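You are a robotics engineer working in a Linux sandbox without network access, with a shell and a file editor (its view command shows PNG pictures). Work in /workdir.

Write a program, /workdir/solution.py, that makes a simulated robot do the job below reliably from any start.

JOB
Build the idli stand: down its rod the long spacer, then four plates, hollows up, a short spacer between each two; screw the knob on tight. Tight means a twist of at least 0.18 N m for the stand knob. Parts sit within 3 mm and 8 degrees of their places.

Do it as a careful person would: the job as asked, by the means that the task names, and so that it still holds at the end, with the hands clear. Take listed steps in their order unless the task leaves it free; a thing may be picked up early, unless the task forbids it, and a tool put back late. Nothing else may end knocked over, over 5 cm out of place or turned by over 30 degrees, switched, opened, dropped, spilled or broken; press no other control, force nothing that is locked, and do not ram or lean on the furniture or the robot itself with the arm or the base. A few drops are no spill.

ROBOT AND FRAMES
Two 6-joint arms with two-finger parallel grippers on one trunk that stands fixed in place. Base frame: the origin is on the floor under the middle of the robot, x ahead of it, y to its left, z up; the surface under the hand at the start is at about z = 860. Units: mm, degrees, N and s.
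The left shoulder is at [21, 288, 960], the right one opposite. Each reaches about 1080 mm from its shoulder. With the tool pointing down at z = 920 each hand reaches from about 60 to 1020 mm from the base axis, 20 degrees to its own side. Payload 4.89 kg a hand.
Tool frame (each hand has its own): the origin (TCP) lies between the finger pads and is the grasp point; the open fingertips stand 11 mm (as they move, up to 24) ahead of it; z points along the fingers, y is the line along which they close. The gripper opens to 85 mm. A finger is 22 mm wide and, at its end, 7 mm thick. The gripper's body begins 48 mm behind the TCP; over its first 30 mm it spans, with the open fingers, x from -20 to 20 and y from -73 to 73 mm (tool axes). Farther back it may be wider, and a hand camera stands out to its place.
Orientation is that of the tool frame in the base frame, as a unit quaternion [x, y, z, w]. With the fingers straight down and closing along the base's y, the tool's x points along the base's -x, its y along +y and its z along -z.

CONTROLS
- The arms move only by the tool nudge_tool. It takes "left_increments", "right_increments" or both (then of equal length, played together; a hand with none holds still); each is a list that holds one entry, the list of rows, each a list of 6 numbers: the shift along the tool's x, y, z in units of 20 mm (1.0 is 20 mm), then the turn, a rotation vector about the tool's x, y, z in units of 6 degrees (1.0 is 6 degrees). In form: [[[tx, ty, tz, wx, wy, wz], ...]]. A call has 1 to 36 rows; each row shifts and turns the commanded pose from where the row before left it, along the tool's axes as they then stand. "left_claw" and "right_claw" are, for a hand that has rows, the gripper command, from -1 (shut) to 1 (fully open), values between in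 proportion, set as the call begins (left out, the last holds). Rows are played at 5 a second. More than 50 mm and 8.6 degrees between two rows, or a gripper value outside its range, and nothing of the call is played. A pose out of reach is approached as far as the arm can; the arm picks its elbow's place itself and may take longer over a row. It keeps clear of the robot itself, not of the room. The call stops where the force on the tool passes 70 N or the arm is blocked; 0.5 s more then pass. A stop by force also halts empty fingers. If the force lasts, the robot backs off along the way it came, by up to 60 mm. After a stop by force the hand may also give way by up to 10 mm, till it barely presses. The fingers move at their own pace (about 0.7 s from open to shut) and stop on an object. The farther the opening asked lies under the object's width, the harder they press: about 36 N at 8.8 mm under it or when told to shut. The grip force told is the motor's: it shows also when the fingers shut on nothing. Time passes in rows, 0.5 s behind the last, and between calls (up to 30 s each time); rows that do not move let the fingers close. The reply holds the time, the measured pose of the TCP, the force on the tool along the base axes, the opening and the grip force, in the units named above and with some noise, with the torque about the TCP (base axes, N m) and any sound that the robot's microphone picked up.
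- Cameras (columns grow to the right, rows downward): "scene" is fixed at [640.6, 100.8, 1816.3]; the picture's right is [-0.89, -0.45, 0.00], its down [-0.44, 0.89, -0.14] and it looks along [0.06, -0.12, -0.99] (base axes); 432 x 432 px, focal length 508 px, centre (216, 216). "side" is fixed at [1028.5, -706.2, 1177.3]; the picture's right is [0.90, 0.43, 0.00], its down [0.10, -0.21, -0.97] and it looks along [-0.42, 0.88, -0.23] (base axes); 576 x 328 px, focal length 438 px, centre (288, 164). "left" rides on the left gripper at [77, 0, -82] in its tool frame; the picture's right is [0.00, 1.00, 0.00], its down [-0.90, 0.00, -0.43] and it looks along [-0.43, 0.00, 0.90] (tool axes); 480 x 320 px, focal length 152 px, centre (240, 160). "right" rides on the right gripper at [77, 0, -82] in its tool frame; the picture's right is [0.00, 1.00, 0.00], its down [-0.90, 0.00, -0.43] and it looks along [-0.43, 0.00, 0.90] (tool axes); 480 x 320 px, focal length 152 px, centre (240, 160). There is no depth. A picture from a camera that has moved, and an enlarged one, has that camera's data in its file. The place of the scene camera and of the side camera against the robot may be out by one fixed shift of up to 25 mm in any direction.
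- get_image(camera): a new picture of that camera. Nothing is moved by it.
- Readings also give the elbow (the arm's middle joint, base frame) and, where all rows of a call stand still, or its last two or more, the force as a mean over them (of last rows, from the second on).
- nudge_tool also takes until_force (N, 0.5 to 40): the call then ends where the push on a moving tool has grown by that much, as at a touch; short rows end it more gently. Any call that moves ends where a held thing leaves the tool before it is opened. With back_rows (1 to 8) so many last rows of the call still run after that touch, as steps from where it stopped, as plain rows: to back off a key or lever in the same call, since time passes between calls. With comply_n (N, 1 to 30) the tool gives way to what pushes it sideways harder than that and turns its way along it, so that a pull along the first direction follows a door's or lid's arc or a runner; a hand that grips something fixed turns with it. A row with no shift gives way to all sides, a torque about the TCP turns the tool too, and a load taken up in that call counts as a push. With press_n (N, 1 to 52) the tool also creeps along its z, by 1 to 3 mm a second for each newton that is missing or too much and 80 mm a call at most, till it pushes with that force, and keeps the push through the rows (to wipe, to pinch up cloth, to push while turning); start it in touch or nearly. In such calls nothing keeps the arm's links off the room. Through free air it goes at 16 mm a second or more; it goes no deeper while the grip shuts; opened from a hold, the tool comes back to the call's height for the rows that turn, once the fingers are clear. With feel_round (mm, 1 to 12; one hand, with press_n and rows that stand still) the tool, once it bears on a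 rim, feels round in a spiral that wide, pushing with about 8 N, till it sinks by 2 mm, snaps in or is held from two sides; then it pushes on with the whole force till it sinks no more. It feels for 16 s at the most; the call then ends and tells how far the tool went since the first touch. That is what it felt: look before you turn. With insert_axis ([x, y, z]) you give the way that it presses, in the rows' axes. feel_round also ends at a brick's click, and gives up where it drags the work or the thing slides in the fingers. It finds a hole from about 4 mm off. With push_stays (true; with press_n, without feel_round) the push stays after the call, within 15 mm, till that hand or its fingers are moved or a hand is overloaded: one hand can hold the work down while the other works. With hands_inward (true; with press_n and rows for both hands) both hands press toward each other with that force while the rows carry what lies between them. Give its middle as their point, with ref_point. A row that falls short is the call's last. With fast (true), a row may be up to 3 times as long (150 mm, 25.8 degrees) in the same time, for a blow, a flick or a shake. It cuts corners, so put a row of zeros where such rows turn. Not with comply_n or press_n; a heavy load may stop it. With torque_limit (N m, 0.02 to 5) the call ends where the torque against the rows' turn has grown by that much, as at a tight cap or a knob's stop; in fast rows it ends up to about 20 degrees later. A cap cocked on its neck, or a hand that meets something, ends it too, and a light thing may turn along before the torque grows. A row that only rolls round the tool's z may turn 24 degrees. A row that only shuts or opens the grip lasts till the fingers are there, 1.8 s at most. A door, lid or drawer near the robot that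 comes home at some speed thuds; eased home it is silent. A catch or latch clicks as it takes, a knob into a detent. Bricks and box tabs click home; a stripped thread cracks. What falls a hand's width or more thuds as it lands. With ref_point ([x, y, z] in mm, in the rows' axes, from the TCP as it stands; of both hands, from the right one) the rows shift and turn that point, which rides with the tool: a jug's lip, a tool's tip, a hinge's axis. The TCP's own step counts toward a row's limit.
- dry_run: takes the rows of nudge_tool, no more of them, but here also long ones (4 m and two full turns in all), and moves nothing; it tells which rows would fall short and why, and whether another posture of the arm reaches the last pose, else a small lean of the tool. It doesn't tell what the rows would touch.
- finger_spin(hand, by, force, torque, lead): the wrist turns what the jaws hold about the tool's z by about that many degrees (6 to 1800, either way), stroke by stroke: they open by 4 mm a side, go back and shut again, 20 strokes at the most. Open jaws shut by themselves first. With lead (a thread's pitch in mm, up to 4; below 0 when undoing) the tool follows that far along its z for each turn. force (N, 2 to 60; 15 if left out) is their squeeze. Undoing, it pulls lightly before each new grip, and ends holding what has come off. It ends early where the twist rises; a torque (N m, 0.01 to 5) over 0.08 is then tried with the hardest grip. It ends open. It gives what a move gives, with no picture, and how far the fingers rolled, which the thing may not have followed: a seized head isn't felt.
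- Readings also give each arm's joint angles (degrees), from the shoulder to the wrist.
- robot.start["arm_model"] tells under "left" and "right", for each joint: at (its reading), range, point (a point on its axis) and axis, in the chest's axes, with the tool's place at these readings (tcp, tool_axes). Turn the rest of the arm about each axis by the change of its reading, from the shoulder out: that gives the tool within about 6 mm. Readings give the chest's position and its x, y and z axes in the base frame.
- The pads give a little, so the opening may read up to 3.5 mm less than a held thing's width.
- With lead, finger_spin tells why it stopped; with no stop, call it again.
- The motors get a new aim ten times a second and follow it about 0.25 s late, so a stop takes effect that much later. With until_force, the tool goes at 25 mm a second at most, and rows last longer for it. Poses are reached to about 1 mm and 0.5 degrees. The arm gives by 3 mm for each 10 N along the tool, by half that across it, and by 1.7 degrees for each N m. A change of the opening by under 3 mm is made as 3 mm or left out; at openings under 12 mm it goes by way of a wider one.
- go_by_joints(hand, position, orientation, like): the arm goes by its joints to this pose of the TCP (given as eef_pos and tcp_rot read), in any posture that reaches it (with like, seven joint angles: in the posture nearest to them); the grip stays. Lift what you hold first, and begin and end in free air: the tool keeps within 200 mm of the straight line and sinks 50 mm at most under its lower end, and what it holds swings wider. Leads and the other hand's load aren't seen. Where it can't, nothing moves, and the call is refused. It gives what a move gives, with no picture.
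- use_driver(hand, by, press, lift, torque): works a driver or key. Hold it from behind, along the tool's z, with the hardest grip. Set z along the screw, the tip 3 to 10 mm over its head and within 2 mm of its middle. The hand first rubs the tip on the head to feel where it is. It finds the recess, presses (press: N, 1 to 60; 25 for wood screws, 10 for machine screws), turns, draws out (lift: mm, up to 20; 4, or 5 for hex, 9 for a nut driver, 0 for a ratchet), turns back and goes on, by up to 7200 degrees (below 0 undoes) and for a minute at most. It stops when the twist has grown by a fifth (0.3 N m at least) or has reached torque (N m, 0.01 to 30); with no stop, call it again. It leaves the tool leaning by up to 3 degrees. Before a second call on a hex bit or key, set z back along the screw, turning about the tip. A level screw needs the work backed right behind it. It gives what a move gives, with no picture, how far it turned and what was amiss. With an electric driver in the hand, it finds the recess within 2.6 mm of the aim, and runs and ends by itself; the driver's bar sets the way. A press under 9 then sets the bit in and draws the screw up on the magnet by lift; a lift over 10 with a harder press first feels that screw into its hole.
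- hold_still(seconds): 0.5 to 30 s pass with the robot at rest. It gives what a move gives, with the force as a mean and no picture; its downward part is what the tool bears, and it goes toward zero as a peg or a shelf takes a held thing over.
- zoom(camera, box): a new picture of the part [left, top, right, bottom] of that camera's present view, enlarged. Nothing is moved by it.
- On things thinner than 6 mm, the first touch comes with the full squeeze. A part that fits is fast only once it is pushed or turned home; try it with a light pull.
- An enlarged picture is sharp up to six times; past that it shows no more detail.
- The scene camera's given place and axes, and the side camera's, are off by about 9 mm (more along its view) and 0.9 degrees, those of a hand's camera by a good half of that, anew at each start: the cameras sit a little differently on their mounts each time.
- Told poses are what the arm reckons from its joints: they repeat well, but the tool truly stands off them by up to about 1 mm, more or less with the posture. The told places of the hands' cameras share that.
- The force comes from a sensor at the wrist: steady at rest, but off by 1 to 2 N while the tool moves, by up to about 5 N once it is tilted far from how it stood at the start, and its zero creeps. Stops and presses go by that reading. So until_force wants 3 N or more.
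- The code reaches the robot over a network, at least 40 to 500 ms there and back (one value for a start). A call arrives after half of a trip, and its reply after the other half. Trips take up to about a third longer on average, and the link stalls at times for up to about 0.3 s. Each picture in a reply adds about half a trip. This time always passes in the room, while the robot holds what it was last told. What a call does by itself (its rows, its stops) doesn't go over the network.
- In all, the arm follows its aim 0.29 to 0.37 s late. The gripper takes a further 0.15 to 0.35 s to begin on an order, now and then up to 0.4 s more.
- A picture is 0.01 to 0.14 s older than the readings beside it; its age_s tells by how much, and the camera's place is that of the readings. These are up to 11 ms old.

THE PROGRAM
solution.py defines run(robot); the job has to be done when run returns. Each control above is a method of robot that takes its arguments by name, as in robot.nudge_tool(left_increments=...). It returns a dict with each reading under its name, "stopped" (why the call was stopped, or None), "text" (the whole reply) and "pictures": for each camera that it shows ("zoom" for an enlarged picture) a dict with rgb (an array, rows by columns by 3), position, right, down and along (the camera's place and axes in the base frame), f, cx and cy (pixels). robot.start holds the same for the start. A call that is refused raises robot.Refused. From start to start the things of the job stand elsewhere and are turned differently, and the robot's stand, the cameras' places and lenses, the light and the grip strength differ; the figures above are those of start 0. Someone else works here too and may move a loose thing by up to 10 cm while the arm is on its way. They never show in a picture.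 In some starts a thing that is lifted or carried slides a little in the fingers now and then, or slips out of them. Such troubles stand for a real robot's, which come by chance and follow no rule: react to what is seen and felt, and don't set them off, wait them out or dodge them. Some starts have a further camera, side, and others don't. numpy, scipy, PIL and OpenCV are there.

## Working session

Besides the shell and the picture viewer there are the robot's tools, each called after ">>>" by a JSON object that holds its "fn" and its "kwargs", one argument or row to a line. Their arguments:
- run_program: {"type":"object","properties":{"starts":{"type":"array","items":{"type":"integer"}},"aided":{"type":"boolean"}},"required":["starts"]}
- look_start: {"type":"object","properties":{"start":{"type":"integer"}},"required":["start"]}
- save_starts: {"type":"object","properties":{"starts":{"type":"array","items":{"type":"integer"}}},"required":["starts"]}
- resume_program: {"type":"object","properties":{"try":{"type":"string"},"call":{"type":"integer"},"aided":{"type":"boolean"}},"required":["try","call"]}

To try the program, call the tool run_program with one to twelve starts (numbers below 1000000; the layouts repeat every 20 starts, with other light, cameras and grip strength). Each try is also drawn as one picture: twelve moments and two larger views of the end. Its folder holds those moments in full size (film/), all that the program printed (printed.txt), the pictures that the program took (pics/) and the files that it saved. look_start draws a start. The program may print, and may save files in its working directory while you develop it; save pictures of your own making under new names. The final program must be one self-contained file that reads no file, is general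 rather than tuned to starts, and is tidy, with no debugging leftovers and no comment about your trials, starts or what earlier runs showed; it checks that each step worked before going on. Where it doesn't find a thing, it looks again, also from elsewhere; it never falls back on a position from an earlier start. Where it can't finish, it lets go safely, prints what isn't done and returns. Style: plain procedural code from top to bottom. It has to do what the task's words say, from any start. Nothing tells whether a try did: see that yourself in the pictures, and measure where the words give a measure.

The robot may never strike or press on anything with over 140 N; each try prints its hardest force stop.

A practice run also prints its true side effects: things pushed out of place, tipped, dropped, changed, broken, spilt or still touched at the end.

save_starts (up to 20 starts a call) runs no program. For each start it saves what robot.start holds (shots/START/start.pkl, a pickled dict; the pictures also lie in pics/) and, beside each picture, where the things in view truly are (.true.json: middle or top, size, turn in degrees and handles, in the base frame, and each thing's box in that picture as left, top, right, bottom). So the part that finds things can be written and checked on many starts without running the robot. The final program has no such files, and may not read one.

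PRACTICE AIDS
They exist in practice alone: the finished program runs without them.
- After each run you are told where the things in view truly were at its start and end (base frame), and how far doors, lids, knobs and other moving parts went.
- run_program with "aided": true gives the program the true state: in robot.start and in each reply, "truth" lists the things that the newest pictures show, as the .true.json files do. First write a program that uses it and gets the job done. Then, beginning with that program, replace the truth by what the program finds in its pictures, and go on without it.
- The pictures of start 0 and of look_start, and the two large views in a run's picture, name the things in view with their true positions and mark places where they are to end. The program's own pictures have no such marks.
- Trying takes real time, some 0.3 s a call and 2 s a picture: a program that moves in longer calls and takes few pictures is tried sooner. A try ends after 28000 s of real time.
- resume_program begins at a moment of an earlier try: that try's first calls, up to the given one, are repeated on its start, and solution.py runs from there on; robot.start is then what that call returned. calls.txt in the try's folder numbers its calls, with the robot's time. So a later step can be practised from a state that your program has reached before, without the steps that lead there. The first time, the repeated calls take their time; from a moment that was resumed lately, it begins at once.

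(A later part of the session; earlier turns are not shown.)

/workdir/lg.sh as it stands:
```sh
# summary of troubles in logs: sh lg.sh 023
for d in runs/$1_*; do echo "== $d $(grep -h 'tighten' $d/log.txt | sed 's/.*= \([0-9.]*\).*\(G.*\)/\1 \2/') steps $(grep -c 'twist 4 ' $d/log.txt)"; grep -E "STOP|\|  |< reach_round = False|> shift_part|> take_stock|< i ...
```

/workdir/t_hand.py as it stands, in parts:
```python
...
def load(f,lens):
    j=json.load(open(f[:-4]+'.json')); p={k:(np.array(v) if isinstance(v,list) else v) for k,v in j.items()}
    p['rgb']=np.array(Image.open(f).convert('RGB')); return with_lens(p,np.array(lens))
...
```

>>> {"fn": "run_program", "kwargs": {
  "starts": [102,103,111,112,114,115,117,118],
  "aided": true
}}

```text
start 102: the program ran to its end; ended at 1069 s after 542 calls; force stops 0; side effects: none; picture: runs/024_start102/film.png
truly, at the start (base frame, mm): long spacer middle [675.0, -90.0, 881.0], turned -90.0 degrees; idli plate middle [650.0, 175.0, 880.0], turned -90.0 degrees; short spacer middle [615.0, -150.0, 875.0], turned -90.0 degrees; idli plate middle [819.0, 205.0, 880.0], turned -172.0 degrees; short spacer middle [615.0, -210.0, 875.0], turned -90.0 degrees; idli plate middle [800.0, 0.0, 880.0], turned -40.0 degrees; short spacer middle [615.0, -90.0, 875.0], turned -90.0 degrees; idli plate middle [800.0, -175.0, 880.0], turned -15.0 degrees; stand knob middle [659.0, -208.0, 882.0], turned -4.0 degrees; coconut half middle [640.0, -440.0, 885.0], turned -90.0 degrees; peanut meal bowl middle [600.0, -540.0, 879.0], turned -90.0 degrees; idli stand foot middle [650.0, 0.0, 944.0], turned -90.0 degrees; coconut scraper crank middle [860.0, -377.0, 970.0], turned to 0.0 degrees (shut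 0.0, open 360.0); blue parts board middle [725.0, 0.0, 864.0], turned -90.0 degrees
truly, at the end (base frame, mm): long spacer middle [650.0, 0.0, 893.0], turned -103.0 degrees; idli plate middle [650.0, 0.0, 940.0], turned -143.0 degrees; short spacer middle [650.0, 0.0, 959.0], turned -61.0 degrees; idli plate middle [650.0, 0.0, 1000.0], turned -132.0 degrees; short spacer middle [650.0, 0.0, 989.0], turned -63.0 degrees; idli plate middle [650.0, 0.0, 910.0], turned -46.0 degrees; short spacer middle [650.0, 0.0, 929.0], turned -116.0 degrees; idli plate middle [650.0, 0.0, 970.0], turned 4.0 degrees; stand knob middle [650.0, 0.0, 1026.0], turned -115.0 degrees; peanut meal bowl middle [600.0, -540.0, 879.0], turned -90.0 degrees; coconut half middle [640.0, -440.0, 885.0], turned -90.0 degrees; round rolling board middle [685.0, 500.0, 877.0], turned -90.0 degrees; oil bowl middle [600.0, 675.0, 880.0], turned -90.0 degrees
truly, parts that move: coconut scraper crank turns from 0 (shut) to 360 (open) degrees: 0 at the start, 0 to 0 on the way, 0 at the end; coffee mill crank turns from 0 (shut) to 360 (open) degrees: 0 at the start, 0 to 0 on the way, 0 at the end; lime press lever turns from 0 (shut) to 100 (open) degrees: 100 at the start, 100 to 100 on the way, 100 at the end; puri press lid turns from 0 (shut) to 100 (open) degrees: 100 at the start, 100 to 100 on the way, 100 at the end
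The stand is built; its knob took a twist of 0.34 N m.
cpu 21

start 103: the program ran to its end; ended at 1208 s after 565 calls; force stops 0; side effects: none; picture: runs/024_start103/film.png
truly, at the start (base frame, mm): long spacer middle [725.0, 10.0, 881.0], turned -90.0 degrees; idli plate middle [700.0, 275.0, 880.0], turned -90.0 degrees; short spacer middle [665.0, -50.0, 875.0], turned -90.0 degrees; idli plate middle [850.0, 275.0, 880.0], turned -65.0 degrees; short spacer middle [673.0, -106.0, 875.0], turned -63.0 degrees; idli plate middle [850.0, 100.0, 880.0], turned -40.0 degrees; short spacer middle [665.0, 10.0, 875.0], turned -90.0 degrees; idli plate middle [850.0, -75.0, 880.0], turned -15.0 degrees; stand knob middle [636.0, -211.0, 874.0], turned 166.0 degrees; idli stand foot middle [700.0, 100.0, 944.0], turned -90.0 degrees; coconut half middle [690.0, -340.0, 885.0], turned -90.0 degrees; blue parts board middle [775.0, 100.0, 864.0], turned -90.0 degrees; peanut meal bowl middle [650.0, -440.0, 879.0], turned -90.0 degrees; coconut scraper crank middle [910.0, -277.0, 970.0], turned to 0.0 degrees (shut 0.0, open 360.0); rolling pin middle [800.0, 435.0, 879.0], turned -90.0 degrees
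truly, at the end (base frame, mm): long spacer middle [700.0, 100.0, 893.0], turned -87.0 degrees; idli plate middle [701.0, 100.0, 940.0], turned -90.0 degrees; short spacer middle [701.0, 100.0, 959.0], turned -75.0 degrees; idli plate middle [701.0, 100.0, 970.0], turned -111.0 degrees; short spacer middle [700.0, 100.0, 989.0], turned -69.0 degrees; idli plate middle [700.0, 100.0, 910.0], turned -49.0 degrees; short spacer middle [700.0, 100.0, 929.0], turned -166.0 degrees; idli plate middle [701.0, 100.0, 1000.0], turned 1.0 degrees; stand knob middle [701.0, 100.0, 1026.0], turned -127.0 degrees; peanut meal bowl middle [650.0, -440.0, 879.0], turned -90.0 degrees; coconut half middle [690.0, -340.0, 885.0], turned -90.0 degrees
truly, parts that move: coconut scraper crank turns from 0 (shut) to 360 (open) degrees: 0 at the start, 0 to 0 on the way, 0 at the end; lime press lever turns from 0 (shut) to 100 (open) degrees: 100 at the start, 100 to 100 on the way, 100 at the end; coffee mill crank turns from 0 (shut) to 360 (open) degrees: 0 at the start, 0 to 0 on the way, 0 at the end; puri press lid turns from 0 (shut) to 100 (open) degrees: 100 at the start, 100 to 100 on the way, 100 at the end
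The stand is built; its knob took a twist of 0.31 N m.
cpu 25

start 111: the program ran to its end; ended at 1289 s after 530 calls; force stops 0; side effects: none; picture: runs/024_start111/film.png
truly, at the start (base frame, mm): long spacer middle [775.0, 10.0, 881.0], turned -90.0 degrees; idli plate middle [750.0, 275.0, 880.0], turned -90.0 degrees; short spacer middle [715.0, -50.0, 875.0], turned -90.0 degrees; idli plate middle [900.0, 275.0, 880.0], turned -65.0 degrees; short spacer middle [715.0, -110.0, 875.0], turned -90.0 degrees; idli plate middle [900.0, 100.0, 880.0], turned -40.0 degrees; short spacer middle [733.0, -4.0, 875.0], turned 104.0 degrees; idli plate middle [900.0, -75.0, 880.0], turned -15.0 degrees; stand knob middle [767.0, -155.0, 882.0], turned 76.0 degrees; coconut half middle [740.0, -340.0, 885.0], turned -90.0 degrees; peanut meal bowl middle [700.0, -440.0, 879.0], turned -90.0 degrees; idli stand foot middle [750.0, 100.0, 944.0], turned -90.0 degrees
truly, at the end (base frame, mm): long spacer middle [750.0, 100.0, 893.0], turned -69.0 degrees; idli plate middle [751.0, 100.0, 940.0], turned -82.0 degrees; short spacer middle [751.0, 100.0, 959.0], turned -71.0 degrees; idli plate middle [751.0, 100.0, 1000.0], turned -106.0 degrees; short spacer middle [751.0, 100.0, 989.0], turned -85.0 degrees; idli plate middle [751.0, 100.0, 910.0], turned -39.0 degrees; short spacer middle [751.0, 100.0, 929.0], turned 85.0 degrees; idli plate middle [751.0, 100.0, 970.0], turned -15.0 degrees; stand knob middle [750.0, 100.0, 1026.0], turned 45.0 degrees; peanut meal bowl middle [700.0, -440.0, 879.0], turned -90.0 degrees
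truly, parts that move: coconut scraper crank turns from 0 (shut) to 360 (open) degrees: 0 at the start, 0 to 0 on the way, 0 at the end; lime press lever turns from 0 (shut) to 100 (open) degrees: 100 at the start, 100 to 100 on the way, 100 at the end; coffee mill crank turns from 0 (shut) to 360 (open) degrees: 0 at the start, 0 to 0 on the way, 0 at the end; puri press lid turns from 0 (shut) to 100 (open) degrees: 100 at the start, 100 to 100 on the way, 100 at the end
The stand is built; its knob took a twist of 0.31 N m.
cpu 19

start 112: the program ran to its end; ended at 678 s after 362 calls; force stops 0; side effects: none; picture: runs/024_start112/film.png
truly, at the start (base frame, mm): long spacer middle [675.0, -90.0, 881.0], turned -90.0 degrees; idli plate middle [650.0, 175.0, 880.0], turned -90.0 degrees; short spacer middle [615.0, -150.0, 875.0], turned -90.0 degrees; idli plate middle [800.0, 175.0, 880.0], turned -65.0 degrees; short spacer middle [615.0, -210.0, 875.0], turned -90.0 degrees; idli plate middle [800.0, 0.0, 880.0], turned -40.0 degrees; short spacer middle [615.0, -90.0, 875.0], turned -90.0 degrees; idli plate middle [800.0, -175.0, 880.0], turned -15.0 degrees; stand knob middle [581.0, -310.0, 874.0], turned 57.0 degrees; idli stand foot middle [650.0, 0.0, 944.0], turned -90.0 degrees; coconut half middle [640.0, -440.0, 885.0], turned -90.0 degrees; peanut meal bowl middle [600.0, -540.0, 879.0], turned -90.0 degrees; blue parts board middle [725.0, 0.0, 864.0], turned -90.0 degrees
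truly, at the end (base frame, mm): 
truly, parts that move: coconut scraper crank turns from 0 (shut) to 360 (open) degrees: 0 at the start, 0 to 0 on the way, 0 at the end; coffee mill crank turns from 0 (shut) to 360 (open) degrees: 0 at the start, 0 to 0 on the way, 0 at the end; lime press lever turns from 0 (shut) to 100 (open) degrees: 100 at the start, 100 to 100 on the way, 100 at the end
Not finished: row 1 steps farther than a row can; nothing moved. Still to be put on: knob.
cpu 15

start 114: the program ran to its end; ended at 1075 s after 465 calls; force stops 0; side effects: none; picture: runs/024_start114/film.png
truly, at the start (base frame, mm): long spacer middle [721.0, 71.0, 881.0], turned -171.0 degrees; idli plate middle [700.0, 325.0, 880.0], turned -90.0 degrees; short spacer middle [665.0, 0.0, 875.0], turned -90.0 degrees; idli plate middle [860.0, 356.0, 880.0], turned 10.0 degrees; short spacer middle [665.0, -60.0, 875.0], turned -90.0 degrees; idli plate middle [850.0, 150.0, 880.0], turned -40.0 degrees; short spacer middle [665.0, 60.0, 875.0], turned -90.0 degrees; idli plate middle [850.0, -25.0, 880.0], turned -15.0 degrees; stand knob middle [635.0, -131.0, 874.0], turned -177.0 degrees; idli stand foot middle [700.0, 150.0, 944.0], turned -90.0 degrees; coconut half middle [690.0, -290.0, 885.0], turned -90.0 degrees; peanut meal bowl middle [650.0, -390.0, 879.0], turned -90.0 degrees; blue parts board middle [775.0, 150.0, 864.0], turned -90.0 degrees; third top prep drawer middle [490.0, 285.0, 717.0], slid to 0.0 (shut 0.0, open 290.0); coconut scraper crank middle [910.0, -227.0, 970.0], turned to 0.0 degrees (shut 0.0, open 360.0)
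truly, at the end (base frame, mm): long spacer middle [701.0, 151.0, 893.0], turned -165.0 degrees; idli plate middle [701.0, 151.0, 940.0], turned -91.0 degrees; short spacer middle [701.0, 151.0, 959.0], turned -75.0 degrees; idli plate middle [701.0, 151.0, 1000.0], turned -40.0 degrees; short spacer middle [701.0, 151.0, 989.0], turned -89.0 degrees; idli plate middle [701.0, 151.0, 910.0], turned -44.0 degrees; short spacer middle [701.0, 151.0, 929.0], turned -101.0 degrees; idli plate middle [701.0, 151.0, 970.0], turned 6.0 degrees; stand knob middle [701.0, 151.0, 1026.0], turned 149.0 degrees; peanut meal bowl middle [650.0, -390.0, 879.0], turned -90.0 degrees
truly, parts that move: third top prep drawer slides from 0 (shut) to 290 (open) mm: 0 at the start, 0 to 0 on the way, 0 at the end; coconut scraper crank turns from 0 (shut) to 360 (open) degrees: 0 at the start, 0 to 0 on the way, 0 at the end; second top prep drawer slides from 0 (shut) to 290 (open) mm: 0 at the start, 0 to 0 on the way, 0 at the end; lime press lever turns from 0 (shut) to 100 (open) degrees: 100 at the start, 100 to 100 on the way, 100 at the end; coffee mill crank turns from 0 (shut) to 360 (open) degrees: 0 at the start, 0 to 0 on the way, 0 at the end; puri press lid turns from 0 (shut) to 100 (open) degrees: 100 at the start, 100 to 100 on the way, 100 at the end
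The stand is built; its knob took a twist of 0.31 N m.
cpu 19

start 115: the program ran to its end; ended at 1070 s after 514 calls; force stops 0; side effects: none; picture: runs/024_start115/film.png
truly, at the start (base frame, mm): long spacer middle [605.0, -72.0, 881.0], turned 11.0 degrees; idli plate middle [600.0, 175.0, 880.0], turned -90.0 degrees; short spacer middle [565.0, -150.0, 875.0], turned -90.0 degrees; idli plate middle [750.0, 175.0, 880.0], turned -65.0 degrees; short spacer middle [565.0, -210.0, 875.0], turned -90.0 degrees; idli plate middle [750.0, 0.0, 880.0], turned -40.0 degrees; short spacer middle [565.0, -90.0, 875.0], turned -90.0 degrees; idli plate middle [750.0, -175.0, 880.0], turned -15.0 degrees; stand knob middle [474.0, -255.0, 874.0], turned -30.0 degrees; idli stand foot middle [600.0, 0.0, 944.0], turned -90.0 degrees; coconut half middle [590.0, -440.0, 885.0], turned -90.0 degrees; blue parts board middle [675.0, 0.0, 864.0], turned -90.0 degrees; coconut scraper crank middle [810.0, -377.0, 970.0], turned to 0.0 degrees (shut 0.0, open 360.0); peanut meal bowl middle [550.0, -540.0, 879.0], turned -90.0 degrees; rolling pin middle [700.0, 335.0, 879.0], turned -90.0 degrees
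truly, at the end (base frame, mm): long spacer middle [604.0, -2.0, 893.0], turned 18.0 degrees; idli plate middle [604.0, -3.0, 940.0], turned -104.0 degrees; short spacer middle [604.0, -2.0, 959.0], turned -117.0 degrees; idli plate middle [604.0, -3.0, 1000.0], turned -120.0 degrees; short spacer middle [604.0, -3.0, 989.0], turned -75.0 degrees; idli plate middle [604.0, -2.0, 910.0], turned -59.0 degrees; short spacer middle [604.0, -2.0, 929.0], turned -128.0 degrees; idli plate middle [604.0, -2.0, 970.0], turned 5.0 degrees; stand knob middle [604.0, -2.0, 1026.0], turned -2.0 degrees; coconut half middle [590.0, -440.0, 885.0], turned -90.0 degrees; peanut meal bowl middle [550.0, -540.0, 879.0], turned -90.0 degrees; round rolling board middle [635.0, 500.0, 877.0], turned -90.0 degrees; oil bowl middle [550.0, 675.0, 880.0], turned -90.0 degrees
truly, parts that move: coconut scraper crank turns from 0 (shut) to 360 (open) degrees: 0 at the start, 0 to 0 on the way, 0 at the end; coffee mill crank turns from 0 (shut) to 360 (open) degrees: 0 at the start, 0 to 0 on the way, 0 at the end; lime press lever turns from 0 (shut) to 100 (open) degrees: 100 at the start, 100 to 100 on the way, 100 at the end; puri press lid turns from 0 (shut) to 100 (open) degrees: 100 at the start, 100 to 100 on the way, 100 at the end
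The stand is built; its knob took a twist of 0.30 N m.
cpu 20

start 117: the program ran to its end; ended at 1343 s after 572 calls; force stops 0; side effects: none; picture: runs/024_start117/film.png
truly, at the start (base frame, mm): long spacer middle [676.0, -5.0, 881.0], turned 144.0 degrees; idli plate middle [650.0, 275.0, 880.0], turned -90.0 degrees; short spacer middle [623.0, -58.0, 875.0], turned 5.0 degrees; idli plate middle [803.0, 331.0, 880.0], turned -93.0 degrees; short spacer middle [615.0, -110.0, 875.0], turned -90.0 degrees; idli plate middle [800.0, 100.0, 880.0], turned -40.0 degrees; short spacer middle [615.0, 10.0, 875.0], turned -90.0 degrees; idli plate middle [800.0, -75.0, 880.0], turned -15.0 degrees; stand knob middle [682.0, -215.0, 874.0], turned -60.0 degrees; coconut half middle [640.0, -340.0, 885.0], turned -90.0 degrees; idli stand foot middle [650.0, 100.0, 944.0], turned -90.0 degrees; peanut meal bowl middle [600.0, -440.0, 879.0], turned -90.0 degrees; blue parts board middle [725.0, 100.0, 864.0], turned -90.0 degrees; coconut scraper crank middle [860.0, -277.0, 970.0], turned to 0.0 degrees (shut 0.0, open 360.0); rolling pin middle [750.0, 435.0, 879.0], turned -90.0 degrees
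truly, at the end (base frame, mm): long spacer middle [651.0, 101.0, 893.0], turned 143.0 degrees; idli plate middle [651.0, 101.0, 940.0], turned -96.0 degrees; short spacer middle [651.0, 101.0, 989.0], turned 60.0 degrees; idli plate middle [651.0, 101.0, 1000.0], turned -52.0 degrees; short spacer middle [651.0, 101.0, 959.0], turned -73.0 degrees; idli plate middle [651.0, 101.0, 910.0], turned -51.0 degrees; short spacer middle [651.0, 101.0, 929.0], turned -110.0 degrees; idli plate middle [651.0, 101.0, 970.0], turned 12.0 degrees; stand knob middle [651.0, 101.0, 1026.0], turned 45.0 degrees; peanut meal bowl middle [600.0, -440.0, 879.0], turned -90.0 degrees; coconut half middle [640.0, -340.0, 885.0], turned -90.0 degrees; spice box lid middle [700.0, -630.0, 932.0], turned -90.0 degrees
truly, parts that move: coconut scraper crank turns from 0 (shut) to 360 (open) degrees: 0 at the start, -0.1 to 0 on the way, 0 at the end; lime press lever turns from 0 (shut) to 100 (open) degrees: 100 at the start, 100 to 100 on the way, 100 at the end; coffee mill crank turns from 0 (shut) to 360 (open) degrees: 0 at the start, 0 to 0 on the way, 0 at the end; puri press lid turns from 0 (shut) to 100 (open) degrees: 100 at the start, 100 to 100 on the way, 100 at the end
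The stand is built; its knob took a twist of 0.34 N m.
cpu 26

start 118: the program ran to its end; ended at 1547 s after 611 calls; force stops 0; side effects: none; picture: runs/024_start118/film.png
truly, at the start (base frame, mm): long spacer middle [775.0, 110.0, 881.0], turned -90.0 degrees; idli plate middle [750.0, 375.0, 880.0], turned -90.0 degrees; short spacer middle [724.0, 37.0, 875.0], turned -46.0 degrees; idli plate middle [900.0, 375.0, 880.0], turned -65.0 degrees; short spacer middle [715.0, -10.0, 875.0], turned -90.0 degrees; idli plate middle [900.0, 200.0, 880.0], turned -40.0 degrees; short spacer middle [725.0, 98.0, 875.0], turned -87.0 degrees; idli plate middle [900.0, 25.0, 880.0], turned -15.0 degrees; stand knob middle [767.0, -36.0, 882.0], turned 37.0 degrees; idli stand foot middle [750.0, 200.0, 944.0], turned -90.0 degrees; coconut half middle [740.0, -240.0, 885.0], turned -90.0 degrees; peanut meal bowl middle [700.0, -340.0, 879.0], turned -90.0 degrees; blue parts board middle [825.0, 200.0, 864.0], turned -90.0 degrees; rolling pin middle [850.0, 535.0, 879.0], turned -90.0 degrees
truly, at the end (base frame, mm): long spacer middle [750.0, 200.0, 893.0], turned -81.0 degrees; idli plate middle [750.0, 200.0, 940.0], turned -86.0 degrees; short spacer middle [749.0, 200.0, 959.0], turned -44.0 degrees; idli plate middle [749.0, 200.0, 1000.0], turned -107.0 degrees; short spacer middle [749.0, 200.0, 989.0], turned -85.0 degrees; idli plate middle [750.0, 200.0, 910.0], turned -40.0 degrees; short spacer middle [750.0, 200.0, 929.0], turned -77.0 degrees; idli plate middle [749.0, 200.0, 970.0], turned -17.0 degrees; stand knob middle [750.0, 200.0, 1026.0], turned 30.0 degrees
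truly, parts that move: coconut scraper crank turns from 0 (shut) to 360 (open) degrees: 0 at the start, 0 to 0 on the way, 0 at the end; coffee mill crank turns from 0 (shut) to 360 (open) degrees: 0 at the start, 0 to 0 on the way, 0 at the end
The stand is built; its knob took a twist of 0.32 N m.
cpu 23
```

```bash
cd /workdir && sh lg.sh 024; tail -n 40 runs/024_start112/log.txt | cut -c1-220; tail -n 8 runs/024_start112/calls.txt | cut -c1-400
```

```text
== runs/024_start102 0.34 G32.7  steps 9
 211 405 < reach_round = False 
 220 418 > take_stock 
== runs/024_start103 0.31 G38.8  steps 6
 287 579 < reach_round = False 
 297 597 > take_stock 
 392 768 !! STOP stopped in row 6 (left hand): the held thing left the tool
 433 862 > shift_part knob@[ 635.6 -210.4 873.2] lean177.1 fit1.15 (err[-0.4 0.6 -0.8] T180)
 457 922 > shift_part knob@[581.4 -72.7 874. ] lean93.6 fit1.21 (err[-0.6 0.3 0. ] T93)
== runs/024_start111 0.31 G28.8  steps 10
 238 562 !! STOP stopped in row 5 (left hand): the held thing left the tool
 326 788 | right hand out of reach, approached as far as the arm can: row 14 (row 14: joint 3 at its end (1 is
 327 789 | right hand out of reach, approached as far as the arm can: row 1 (row 1: joint 3 at its end (1 is a
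 416 988 > shift_part knob@[ 767. -155.6 881.9] lean0.0 fit1.36 (err[ 0. -0.6 -0.1] T0)
== runs/024_start112  steps 0
 332 619 > shift_part knob@[ 581.6 -310. 873.6] lean178.3 fit1.16 (err[ 0.6 -0. -0.4] T180)
 334 628 | left hand out of reach, approached as far as the arm can: row 19 (row 19: the arm would meet the ot
 335 629 | left hand out of reach, approached as far as the arm can: row 1 (row 1: the arm would meet the othe
 345 654 | left hand out of reach, approached as far as the arm can: row 9 (row 9: the arm would meet the othe
 346 654 | left hand out of reach, approached as far as the arm can: row 1 (row 1: the arm would meet the othe
 347 655 | left hand out of reach, approached as far as the arm can: row 1 (row 1: the arm would meet the othe
 348 656 | left hand out of reach, approached as far as the arm can: row 1 (row 1: the arm would meet the othe
 349 657 | left hand out of reach, approached as far as the arm can: row 1 (row 1: the arm would meet the othe
 350 658 | left hand out of reach, approached as far as the arm can: row 1 (row 1: the arm would meet the othe
 351 659 | left hand out of reach, approached as far as the arm can: row 1 (row 1: the arm would meet the othe
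 352 660 | left hand out of reach, approached as far as the arm can: row 1 (row 1: the arm would meet the othe
 358 675 | left hand out of reach, approached as far as the arm can: row 4 (row 4: the arm would meet the othe
 359 676 | left hand out of reach, approached as far as the arm can: row 1 (row 1: the arm would meet the othe
 360 677 | left hand out of reach, approached as far as the arm can: row 1 (row 1: the arm would meet the othe
 361 678 | left hand out of reach, approached as far as the arm can: row 1 (row 1: the arm would meet the othe
== runs/024_start114 0.31 G26.7  steps 11
 351 770 > shift_part knob@[ 635.1 -131. 873.3] lean65.6 fit1.04 (err[ 0.1 0. -0.7] T67)
== runs/024_start115 0.30 G27.4  steps 27
 347 680 > shift_part knob@[ 473.3 -254. 874. ] lean177.8 fit1.16 (err[-0.7 1. 0. ] T180)
 371 740 > shift_part knob@[ 469.8 -255.7 874. ] lean93.1 fit1.41 (err[-0.2 0.3 -0. ] T93)
== runs/024_start117 0.34 G34.1  steps 13
 236 527 < reach_round = False 
 245 542 > take_stock 
 434 958 > shift_part knob@[ 682.2 -214.6 873.2] lean178.6 fit1.24 (err[ 0.2 0.4 -0.8] T180)
 458 1024 > shift_part knob@[ 682.9 -121.1 882.7] lean93.6 fit1.56 (err[-0.1 -0.1 0.7] T93)
 471 1069 | the right wrist leant on something, up to 28 N
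 472 1071 | the right wrist leant on something, up to 76 N
 473 1073 | the right wrist leant on something, up to 34 N
 474 1075 | the right wrist leant on something, up to 33 N
 475 1077 | the right wrist leant on something, up to 15 N
== runs/024_start118 0.32 G44.2  steps 8
 152 371 < reach_round = False 
 163 397 > take_stock 
 372 905 | right hand out of reach, approached as far as the arm can: row 1 (row 1: joint 6 at its end (1 is a
 373 906 | right hand out of reach, approached as far as the arm can: row 1 (row 1: joint 6 at its end (1 is a
 390 944 | right hand out of reach, approached as far as the arm can: row 18 (row 18: joint 6 at its end (1 is
 401 985 | right hand out of reach, approached as far as the arm can: row 31 (row 31: joint 6 at its end (1 is
 402 986 | right hand out of reach, approached as far as the arm can: row 1 (row 1: joint 6 at its end (1 is a
 425 1043 | right hand out of reach, approached as far as the arm can: row 18 (row 18: joint 6 at its end (1 i
 497 1224 > shift_part knob@[767.3 -36.3 881.9] lean0.0 fit1.42 (err[ 0.3 -0.3 -0.1] T0)
 323   606   - lower_on_rod 1025.85 = 0.15 at[ 645.8   -9.1 1026. ] F[-1.2 -1.6  0.5] Tz-0.07 op16.8 G30.0 
 325   612   - feel [ 628.1  -39.9 1061.4   60.    45. ] = 0.10 at[ 627.9  -39.5 1061.3] F[-1.3 -1.3 -0.9] Tz-0.10 op30.7 G0.0 
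 325   612 < thread = True  
 325   612 > is_seated  plate
 332   619   - fit_near hub = hub@[650.4  -1.1 998.4] lean0.0 fit1.07 (err[ 0.4 -0.1 -0.6] T0)  
 332   619 < is_seated = True  
 332   619 - next_part knob = knob@[ 581.6 -310.   873.6] lean178.3 fit1.16 (err[ 0.6 -0.  -0.4] T180)  
 332   619 > shift_part  knob@[ 581.6 -310.   873.6] lean178.3 fit1.16 (err[ 0.6 -0.  -0.4] T180)
 332   619   - plan_shift knob@[ 581.6 -310.   873.6] lean178.3 fit1.16 (err[ 0.6 -0.  -0.4] T180) = (<left [ 569.6 -314.   886.3 -161.6  -45. ] way[ 0.  0. 35.] w29 g42 sc79>,<left [ 535.9 -172.7  890.7 -150.    44.6] w
 332   619   > pick_up  knob@[ 581.6 -310.   873.6] lean178.3 fit1.16 (err[ 0.6 -0.  -0.4] T180) <left [ 569.6 -314.   886.3 -161.6  -45. ] way[ 0.  0. 35.] w29 g42 sc79>
 332   619     > reach_round  knob@[ 581.6 -310.   873.6] lean178.3 fit1.16 (err[ 0.6 -0.  -0.4] T180) <left [ 569.6 -314.   886.3 -161.6  -45. ] way[ 0.  0. 35.] w29 g42 sc79>
 334   628       |  left hand out of reach, approached as far as the arm can: row 19 (row 19: the arm would meet the other arm; short by 40.0 mm and 4.0 degrees)
 335   629       |  left hand out of reach, approached as far as the arm can: row 1 (row 1: the arm would meet the other arm; short by 40.0 mm and 8.0 degrees)
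 338   641       - feel [ 569.6 -314.   921.3 -161.6  -45. ] = 0.11 at[ 569.3 -314.   921.8] F[ 1.9  2.6 -1.3] Tz-0.13 op54.1 G0.0 
 339   641       - fit_near knob = knob@[ 581.2 -310.2  873.6] lean178.3 fit1.09 (err[ 0.2 -0.2 -0.4] T180)  
 342   646       - feel [ 569.1 -314.2  886.3 -161.6  -45. ] = 0.19 at[ 568.4 -314.2  886.9] F[ 1.4  2.3 -0.4] Tz-0.11 op41.6 G0.0 
 342   646     < reach_round = True  
 344   651     - feel [ 569.  -314.2  921.4 -161.6  -45. ] = 0.08 at[ 568.6 -314.3  921.3] F[ 1.8  1.7 -2.3] Tz-0.05 op28.7 G31.3 
 345   654     |  left hand out of reach, approached as far as the arm can: row 9 (row 9: the arm would meet the other arm; short by 6.0 mm and 0.0 degrees)
 345   654   < pick_up = True  
 345   654   > set_down  left <left [ 535.9 -172.7  890.7 -150.    44.6] way[ 0.  0. 35.] w29 g42 sc23>
 346   654     |  left hand out of reach, approached as far as the arm can: row 1 (row 1: the arm would meet the other arm; short by 12.0 mm and 0.0 degrees)
 347   655     |  left hand out of reach, approached as far as the arm can: row 1 (row 1: the arm would meet the other arm; short by 13.0 mm and 8.0 degrees)
 348   656     |  left hand out of reach, approached as far as the arm can: row 1 (row 1: the arm would meet the other arm; short by 15.0 mm and 9.0 degrees)
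 349   657     |  left hand out of reach, approached as far as the arm can: row 1 (row 1: the arm would meet the other arm; short by 5.0 mm and 9.0 degrees)
 349   657 > set_down  left
 350   658   |  left hand out of reach, approached as far as the arm can: row 1 (row 1: the arm would meet the other arm; short by 15.0 mm and 9.0 degrees)
 351   659   |  left hand out of reach, approached as far as the arm can: row 1 (row 1: the arm would meet the other arm; short by 3.0 mm and 9.0 degrees)
 352   660   |  left hand out of reach, approached as far as the arm can: row 1 (row 1: the arm would meet the other arm; short by 12.0 mm and 0.0 degrees)
 353   666   - feel [ 569.  -314.2  921.4 -161.6  -45. ] = 0.23 at[ 569.9 -313.6  921.8] F[ 2.   2.  -0.9] Tz-0.06 op28.7 G31.0 
 354   668   - feel [ 569.  -314.2  889.4 -161.6  -45. ] = 0.26 at[ 570.2 -314.2  889. ] F[ 1.7  1.5 -1.6] Tz-0.02 op28.7 G30.9 
 355   669   - feel [ 569.  -314.2  878.4 -161.6  -45. ] = 8.31 at[ 570.4 -314.   886.7] F[ 1.6  1.8 -0.3] Tz-0.06 op28.7 G30.5 
 357   674   - feel [ 569.4 -314.1  921.7 -161.6  -45. ] = 0.19 at[ 570.2 -314.4  921.3] F[ 2.3  1.9 -1.8] Tz-0.06 op41.2 G0.0 
 358   675   |  left hand out of reach, approached as far as the arm can: row 4 (row 4: the arm would meet the other arm; short by 4.0 mm and 0.0 degrees)
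 358   675 < set_down = None  
 359   676 |  left hand out of reach, approached as far as the arm can: row 1 (row 1: the arm would meet the other arm; short by 37.0 mm and 0.0 degrees)
 360   677 |  left hand out of reach, approached as far as the arm can: row 1 (row 1: the arm would meet the other arm; short by 39.0 mm and 4.0 degrees)
 361   678 |  left hand out of reach, approached as far as the arm can: row 1 (row 1: the arm would meet the other arm; short by 40.0 mm and 8.0 degrees)
 361   678 > set_down  right
 361   678 < set_down = None  
354 668.2 s nudge_tool
355 669.3 s nudge_tool
356 671.6 s nudge_tool
357 673.9 s nudge_tool
358 675.4 s nudge_tool
359 676.2 s nudge_tool
360 677.1 s nudge_tool
361 678.0 s nudge_tool
```

```bash
cd /workdir && grep -nE "^ ?(45[5-9]|46[0-9]|47[0-9]|48[0-5]) " runs/024_start117/log.txt | cut -c1-260; echo; grep -E "^ ?(32[0-9]|330) " runs/024_start111/log.txt | cut -c1-260; echo; grep -E "^ ?(36[6-9]|37[0-5]|38[5-9]|39[0-3]|40[0-3]|42[3-6]) " runs/024_start118/log.txt | cut -c1-260
```

```text
306: 458  1024       - fit_loose long spacer = long spacer@[ 684.  -121.4  882.5] lean94.3 fit1.05 (err[  34.  -221.4  -10.5] T0)  
307: 458  1024       - fit_loose short spacer = short spacer@[ 679.1 -115.4  876.5] lean87.8 fit0.91 (err[  29.1 -215.4  -52.5] T0)  
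308: 458  1024       - fit_loose knob = knob@[ 682.9 -121.1  882.7] lean93.6 fit1.56 (err[-0.1 -0.1  0.7] T93)  
309: 458  1024       - enlist knob@[ 682.9 -121.1  882.7] lean93.6 fit1.56 (err[-0.1 -0.1  0.7] T93) = True  
310: 458  1024     < inspect = True  
311: 458  1024   < track_down = None  
312: 458  1024 < shift_part = None  2s
313: 458  1024 - next_part knob = knob@[ 682.9 -121.1  882.7] lean93.6 fit1.56 (err[-0.1 -0.1  0.7] T93)  
314: 458  1024 > shift_part  knob@[ 682.9 -121.1  882.7] lean93.6 fit1.56 (err[-0.1 -0.1  0.7] T93)
315: 458  1024   - plan_shift knob@[ 682.9 -121.1  882.7] lean93.6 fit1.56 (err[-0.1 -0.1  0.7] T93) = (<right [ 675.1 -116.6  898.2  150.1  -30. ] way[ 0.  0. 35.] w28 g41 sc129>,<right [ 692.  -134.6  894.7  135.    60. ] way[ 0.  0. 35.] w28 g41 sc10>,[ 680
316: 458  1024   > pick_up  knob@[ 682.9 -121.1  882.7] lean93.6 fit1.56 (err[-0.1 -0.1  0.7] T93) <right [ 675.1 -116.6  898.2  150.1  -30. ] way[ 0.  0. 35.] w28 g41 sc129>
317: 458  1024     > reach_round  knob@[ 682.9 -121.1  882.7] lean93.6 fit1.56 (err[-0.1 -0.1  0.7] T93) <right [ 675.1 -116.6  898.2  150.1  -30. ] way[ 0.  0. 35.] w28 g41 sc129>
318: 461  1040       - feel [ 675.1 -116.6  933.2  150.1  -30. ] = 0.27 at[ 675.6 -116.5  934.5] F[ 1.7 -0.8  0.3] Tz0.06 op53.2 G0.1 
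319: 462  1040       - fit_near knob = knob@[ 682.8 -121.5  882.7] lean93.6 fit0.95 (err[-0.2 -0.5  0.7] T93)  
320: 465  1047       - feel [ 675.  -117.   898.2  150.1  -30. ] = 0.23 at[ 675.7 -117.3  899.1] F[ 1.9 -0.3  0.3] Tz0.02 op41.2 G0.1 
321: 465  1047     < reach_round = True  
322: 467  1052     - feel [ 675.1 -117.1  933.4  150.1  -30. ] = 0.20 at[ 675.4 -117.5  934.3] F[ 1.8 -0.8 -0.6] Tz0.03 op28.8 G33.9 
323: 468  1055   < pick_up = True  
324: 468  1055   > set_down  right <right [ 692.  -134.6  894.7  135.    60. ] way[ 0.  0. 35.] w28 g41 sc10>
325: 470  1066     - feel [ 692.  -134.6  929.7  135.    60. ] = 0.31 at[ 692.9 -135.1  930.8] F[-2.8  0.3 -0.8] Tz-0.36 op28.8 G33.8 
326: 471  1069     |  the right wrist leant on something, up to 28 N
327: 471  1069     - feel [ 692.  -134.6  897.7  135.    60. ] = 6.62 at[ 694.1 -135.   903.9] F[-2.7 -0.1 -1.3] Tz-0.40 op28.8 G34.0 
328: 472  1071     |  the right wrist leant on something, up to 76 N
329: 472  1071     - feel [ 692.  -134.6  886.7  135.    60. ] = 15.40 at[ 695.4 -133.2  901.6] F[-2.7  0.1 -0.4] Tz-0.37 op28.8 G34.0 
330: 473  1073     |  the right wrist leant on something, up to 34 N
331: 474  1075     |  the right wrist leant on something, up to 33 N
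332: 474  1075     - feel [ 695.4 -133.2  936.6  135.    60. ] = 31.70 at[ 697.2 -134.9  905. ] F[-2.9  0.  -0.6] Tz-0.41 op41.2 G0.0 
333: 475  1077     |  the right wrist leant on something, up to 15 N
334: 475  1077   < set_down = None  
335: 475  1077   > track_down  knob [ 680.9 -123.6  867.7]
336: 475  1077     > inspect  [ 680.9 -123.6  867.7] knob
337: 482  1086       - fit_loose long spacer = long spacer@[ 690.8 -123.1  879.5] lean89.3 fit0.54 (err[  40.8 -223.1  -13.5] T0)  
338: 482  1086       - fit_loose short spacer = short spacer@[ 668.9 -113.   882.8] lean83.6 fit0.48 (err[  18.9 -213.   -46.2] T0)  
339: 482  1086       - fit_loose knob = knob@[ 688.5 -119.1  881.1] lean2.9 fit1.51 (err[ 0.5 -0.1 -0.9] T0)  
340: 482  1086       - enlist knob@[ 688.5 -119.1  881.7] lean0.0 fit1.51 (err[ 0.5 -0.1 -0.3] T0) = True  
341: 482  1086     < inspect = True  
342: 482  1086   < track_down = None  
343: 482  1086 < shift_part = None  2s
344: 482  1086 - next_part knob = knob@[ 688.5 -119.1  881.7] lean0.0 fit1.51 (err[ 0.5 -0.1 -0.3] T0)  
345: 482  1086 - plan_screwing knob@[ 688.5 -119.1  881.7] lean0.0 fit1.51 (err[ 0.5 -0.1 -0.3] T0) = (<left [ 688.5 -119.1  902.4  -60.     0. ] way[ 0.  0. 35.] w29 g42 sc37>,None)  
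346: 482  1086 > pick_up  knob@[ 688.5 -119.1  881.7] lean0.0 fit1.51 (err[ 0.5 -0.1 -0.3] T0) <left [ 688.5 -119.1  902.4  -60.     0. ] way[ 0.  0. 35.] w29 g42 sc37>
347: 482  1086   > reach_round  knob@[ 688.5 -119.1  881.7] lean0.0 fit1.51 (err[ 0.5 -0.1 -0.3] T0) <left [ 688.5 -119.1  902.4  -60.     0. ] way[ 0.  0. 35.] w29 g42 sc37>

 321   764   - feel [892.8 -68.4 940.9 320.   45. ] = 0.22 at[893.4 -68.5 940. ] F[ 0.3 -0.6 -1.3] Tz0.01 op16.7 G28.9 
 322   766 < pick_up = True  
 322   766 > thread  plate <right [742.8 104.  995.9 320.   45. ] way[ 0.  0. 35.] w18 g31 sc27>
 326   788   |  right hand out of reach, approached as far as the arm can: row 14 (row 14: joint 3 at its end (1 is at the shoulder); short by 9.0 mm and 1.0 degrees)
 327   789   |  right hand out of reach, approached as far as the arm can: row 1 (row 1: joint 3 at its end (1 is at the shoulder); short by 8.0 mm and 0.0 degrees)
 330   791   - fit_near rod = rod@[ 750.1  100.1 1020.9] lean0.0 fit0.62 (err[ 0.1  1.1 -0.3] T0)  
 330   791   > in_hand right

 367   887     - feel [715.1  40.2 894.4 340.   45. ] = 0.12 at[715.7  40.2 894.3] F[-0.9  0.6  1.3] Tz-0.06 op18.7 G0.1 
 367   887   < reach_round = True  
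 369   892   - feel [715.2  40.2 929.4 340.   45. ] = 0.20 at[715.7  40.2 928.5] F[-1.2  0.8  0.6] Tz-0.10 op15.0 G44.0 
 370   896 < pick_up = True  
 370   896 > thread  short spacer <right [741.2 203.4 978.4 340.   45. ] way[ 0.  0. 35.] w16 g29 sc26>
 372   905   |  right hand out of reach, approached as far as the arm can: row 1 (row 1: joint 6 at its end (1 is at the shoulder); short by 15.0 mm and 1.0 degrees)
 373   906   |  right hand out of reach, approached as far as the arm can: row 1 (row 1: joint 6 at its end (1 is at the shoulder); short by 13.0 mm and 4.0 degrees)
 386   933   - feel [741.1 202.9 977.3 340.   45. ] = 0.20 at[741.  202.8 978.3] F[-0.5  0.6  2.5] Tz-0.09 op15.0 G43.6 
 386   933   - lower_on_rod 984.32 = -6.80 at[741.  202.8 978.3] F[-0.5  0.6  2.5] Tz-0.09 op15.0 G43.6 
 388   938   - feel [ 707.8  215.  1012.9  340.    45. ] = 0.11 at[ 707.9  214.9 1013.4] F[-0.8  0.4  0.5] Tz-0.08 op28.9 G0.0 
 388   938 < thread = True  
 388   938 > is_seated  short spacer
 390   944   |  right hand out of reach, approached as far as the arm can: row 18 (row 18: joint 6 at its end (1 is at the shoulder); short by 31.0 mm and 2.0 degrees)
 401   985     |  right hand out of reach, approached as far as the arm can: row 31 (row 31: joint 6 at its end (1 is at the shoulder); short by 1.0 mm and 4.0 degrees)
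 402   986     |  right hand out of reach, approached as far as the arm can: row 1 (row 1: joint 6 at its end (1 is at the shoulder); short by 17.0 mm and 5.0 degrees)
 423  1037   - feel [ 706.1  215.8 1031.8  340.    45. ] = 0.14 at[ 706.6  215.9 1031.3] F[-0.7  0.8  1.1] Tz-0.11 op30.9 G0.1 
 423  1037 < thread = True  
 423  1037 > is_seated  plate
 425  1043   |  right hand out of reach, approached as far as the arm can: row 18 (row 18: joint 6 at its end (1 is at the shoulder); short by 31.0 mm and 2.0 degrees)
```

```bash
cd /workdir && ls runs/024_start117 runs/024_start117/film; cat kin.py; python3 - <<'E'
import pickle
s=pickle.load(open('shots/0/start.pkl','rb'))
for k,v in s['arm_model'].items(): print(k,v)
E
```

```text
runs/024_start117:
calls.txt
film
film.png
log.txt
pics
printed.txt
solution.py

runs/024_start117/film:
00_0s.png
01_35s.png
02_85s.png
03_136s.png
04_197s.png
05_317s.png
06_440s.png
07_684s.png
08_802s.png
09_939s.png
10_1157s.png
11_1343s.png
def tool_R(az,tilt):
    # fingers lean toward azimuth az; camera (tool +x) on the upper / far side
    return rz(az)@ry(-tilt)@np.diag([1.,-1,-1])
def ik(h,p,R):
    s=-1 if h=='left' else 1
    b=np.array([60,-420*s,960.])
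    W=p-242*R[:,2]; d=W-b; r=np.hypot(d[0],d[1])
    phi=np.arctan2(d[1],d[0])-s*np.arcsin(134/r)
    u=np.array([np.cos(phi),np.sin(phi),0]); n=np.array([-u[1],u[0],0])
    a=np.cross(R[:,2],n); a/=np.linalg.norm(a)
    w1=W-100*a; x,z=(w1-b)@u,w1[2]-b[2]; L=np.hypot(x,z)
    if L>817: return None
    el=np.degrees(np.arccos((L*L-425**2-392.2**2)/(2*425*392.2)))
    sh=90-np.degrees(np.arctan2(z,x)+np.arccos((L*L+425**2-392.2**2)/(2*425*L)))
    j5=sh+el+np.degrees(np.arctan2(a[2],a@u))
    j6=np.degrees(np.arccos(R[:,2]@n*-s))
    j7=s*np.degrees(np.arctan2(np.cross(-a,R[:,0])@R[:,2],-a@R[:,0]))
    return np.array([s*np.degrees(phi),sh,0,el,j5,j6,j7]),w1
left {'at': [16.45, 6.97, 0.0, 82.01, 88.96, 89.96, 16.48], 'range': [[-170.0, 170.0], [-95.0, 112.0], [0.0, 0.0], [2.0, 164.0], [-66.0, 273.0], [-170.0, 170.0], [-175.0, 175.0]], 'point': [[60.0, 420.0, 0.0], [20.9, 287.6, 0.0], [20.9, 287.6, 0.0], [107.5, 398.7, 421.9], [483.4, 287.7, 428.8], [447.5, 165.9, 428.8], [543.3, 137.5, 328.7]], 'axis': [[0.0, 0.0, -1.0], [0.2831, 0.9591, 0.0], [0.0, 0.0, 0.0], [0.2831, 0.9591, 0.0], [-0.2831, -0.9591, 0.0], [0.9591, -0.2831, -0.0005], [0.0007, 0.0004, 1.0]], 'slides': [False, False, False, False, False, False, False], 'tcp': [543.2, 137.5, 186.7], 'tool_axes': [[-1.0, -0.0006, 0.0007], [-0.0006, 1.0, -0.0004], [-0.0007, -0.0004, -1.0]]}
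right {'at': [-1.42, 4.2, 0.0, 86.53, 90.79, 89.96, -1.43], 'range': [[-170.0, 170.0], [-95.0, 112.0], [0.0, 0.0], [2.0, 164.0], [-66.0, 273.0], [-170.0, 170.0], [-175.0, 175.0]], 'point': [[60.0, -420.0, 0.0], [63.4, -282.0, 0.0], [63.4, -282.0, 0.0], [91.3, -413.8, 423.9], [483.2, -423.5, 418.8], [486.3, -296.5, 418.8], [586.4, -298.9, 318.9]], 'axis': [[0.0, 0.0, 1.0], [0.0248, 0.9997, 0.0], [0.0, 0.0, 0.0], [0.0248, 0.9997, 0.0], [-0.0248, -0.9997, 0.0], [-0.9997, 0.0248, -0.0009], [0.001, 0.0007, -1.0]], 'slides': [False, False, False, False, False, False, False], 'tcp': [586.5, -298.8, 176.9], 'tool_axes': [[-1.0, -0.0002, -0.001], [-0.0002, 1.0, 0.0007], [0.001, 0.0007, -1.0]]}
```

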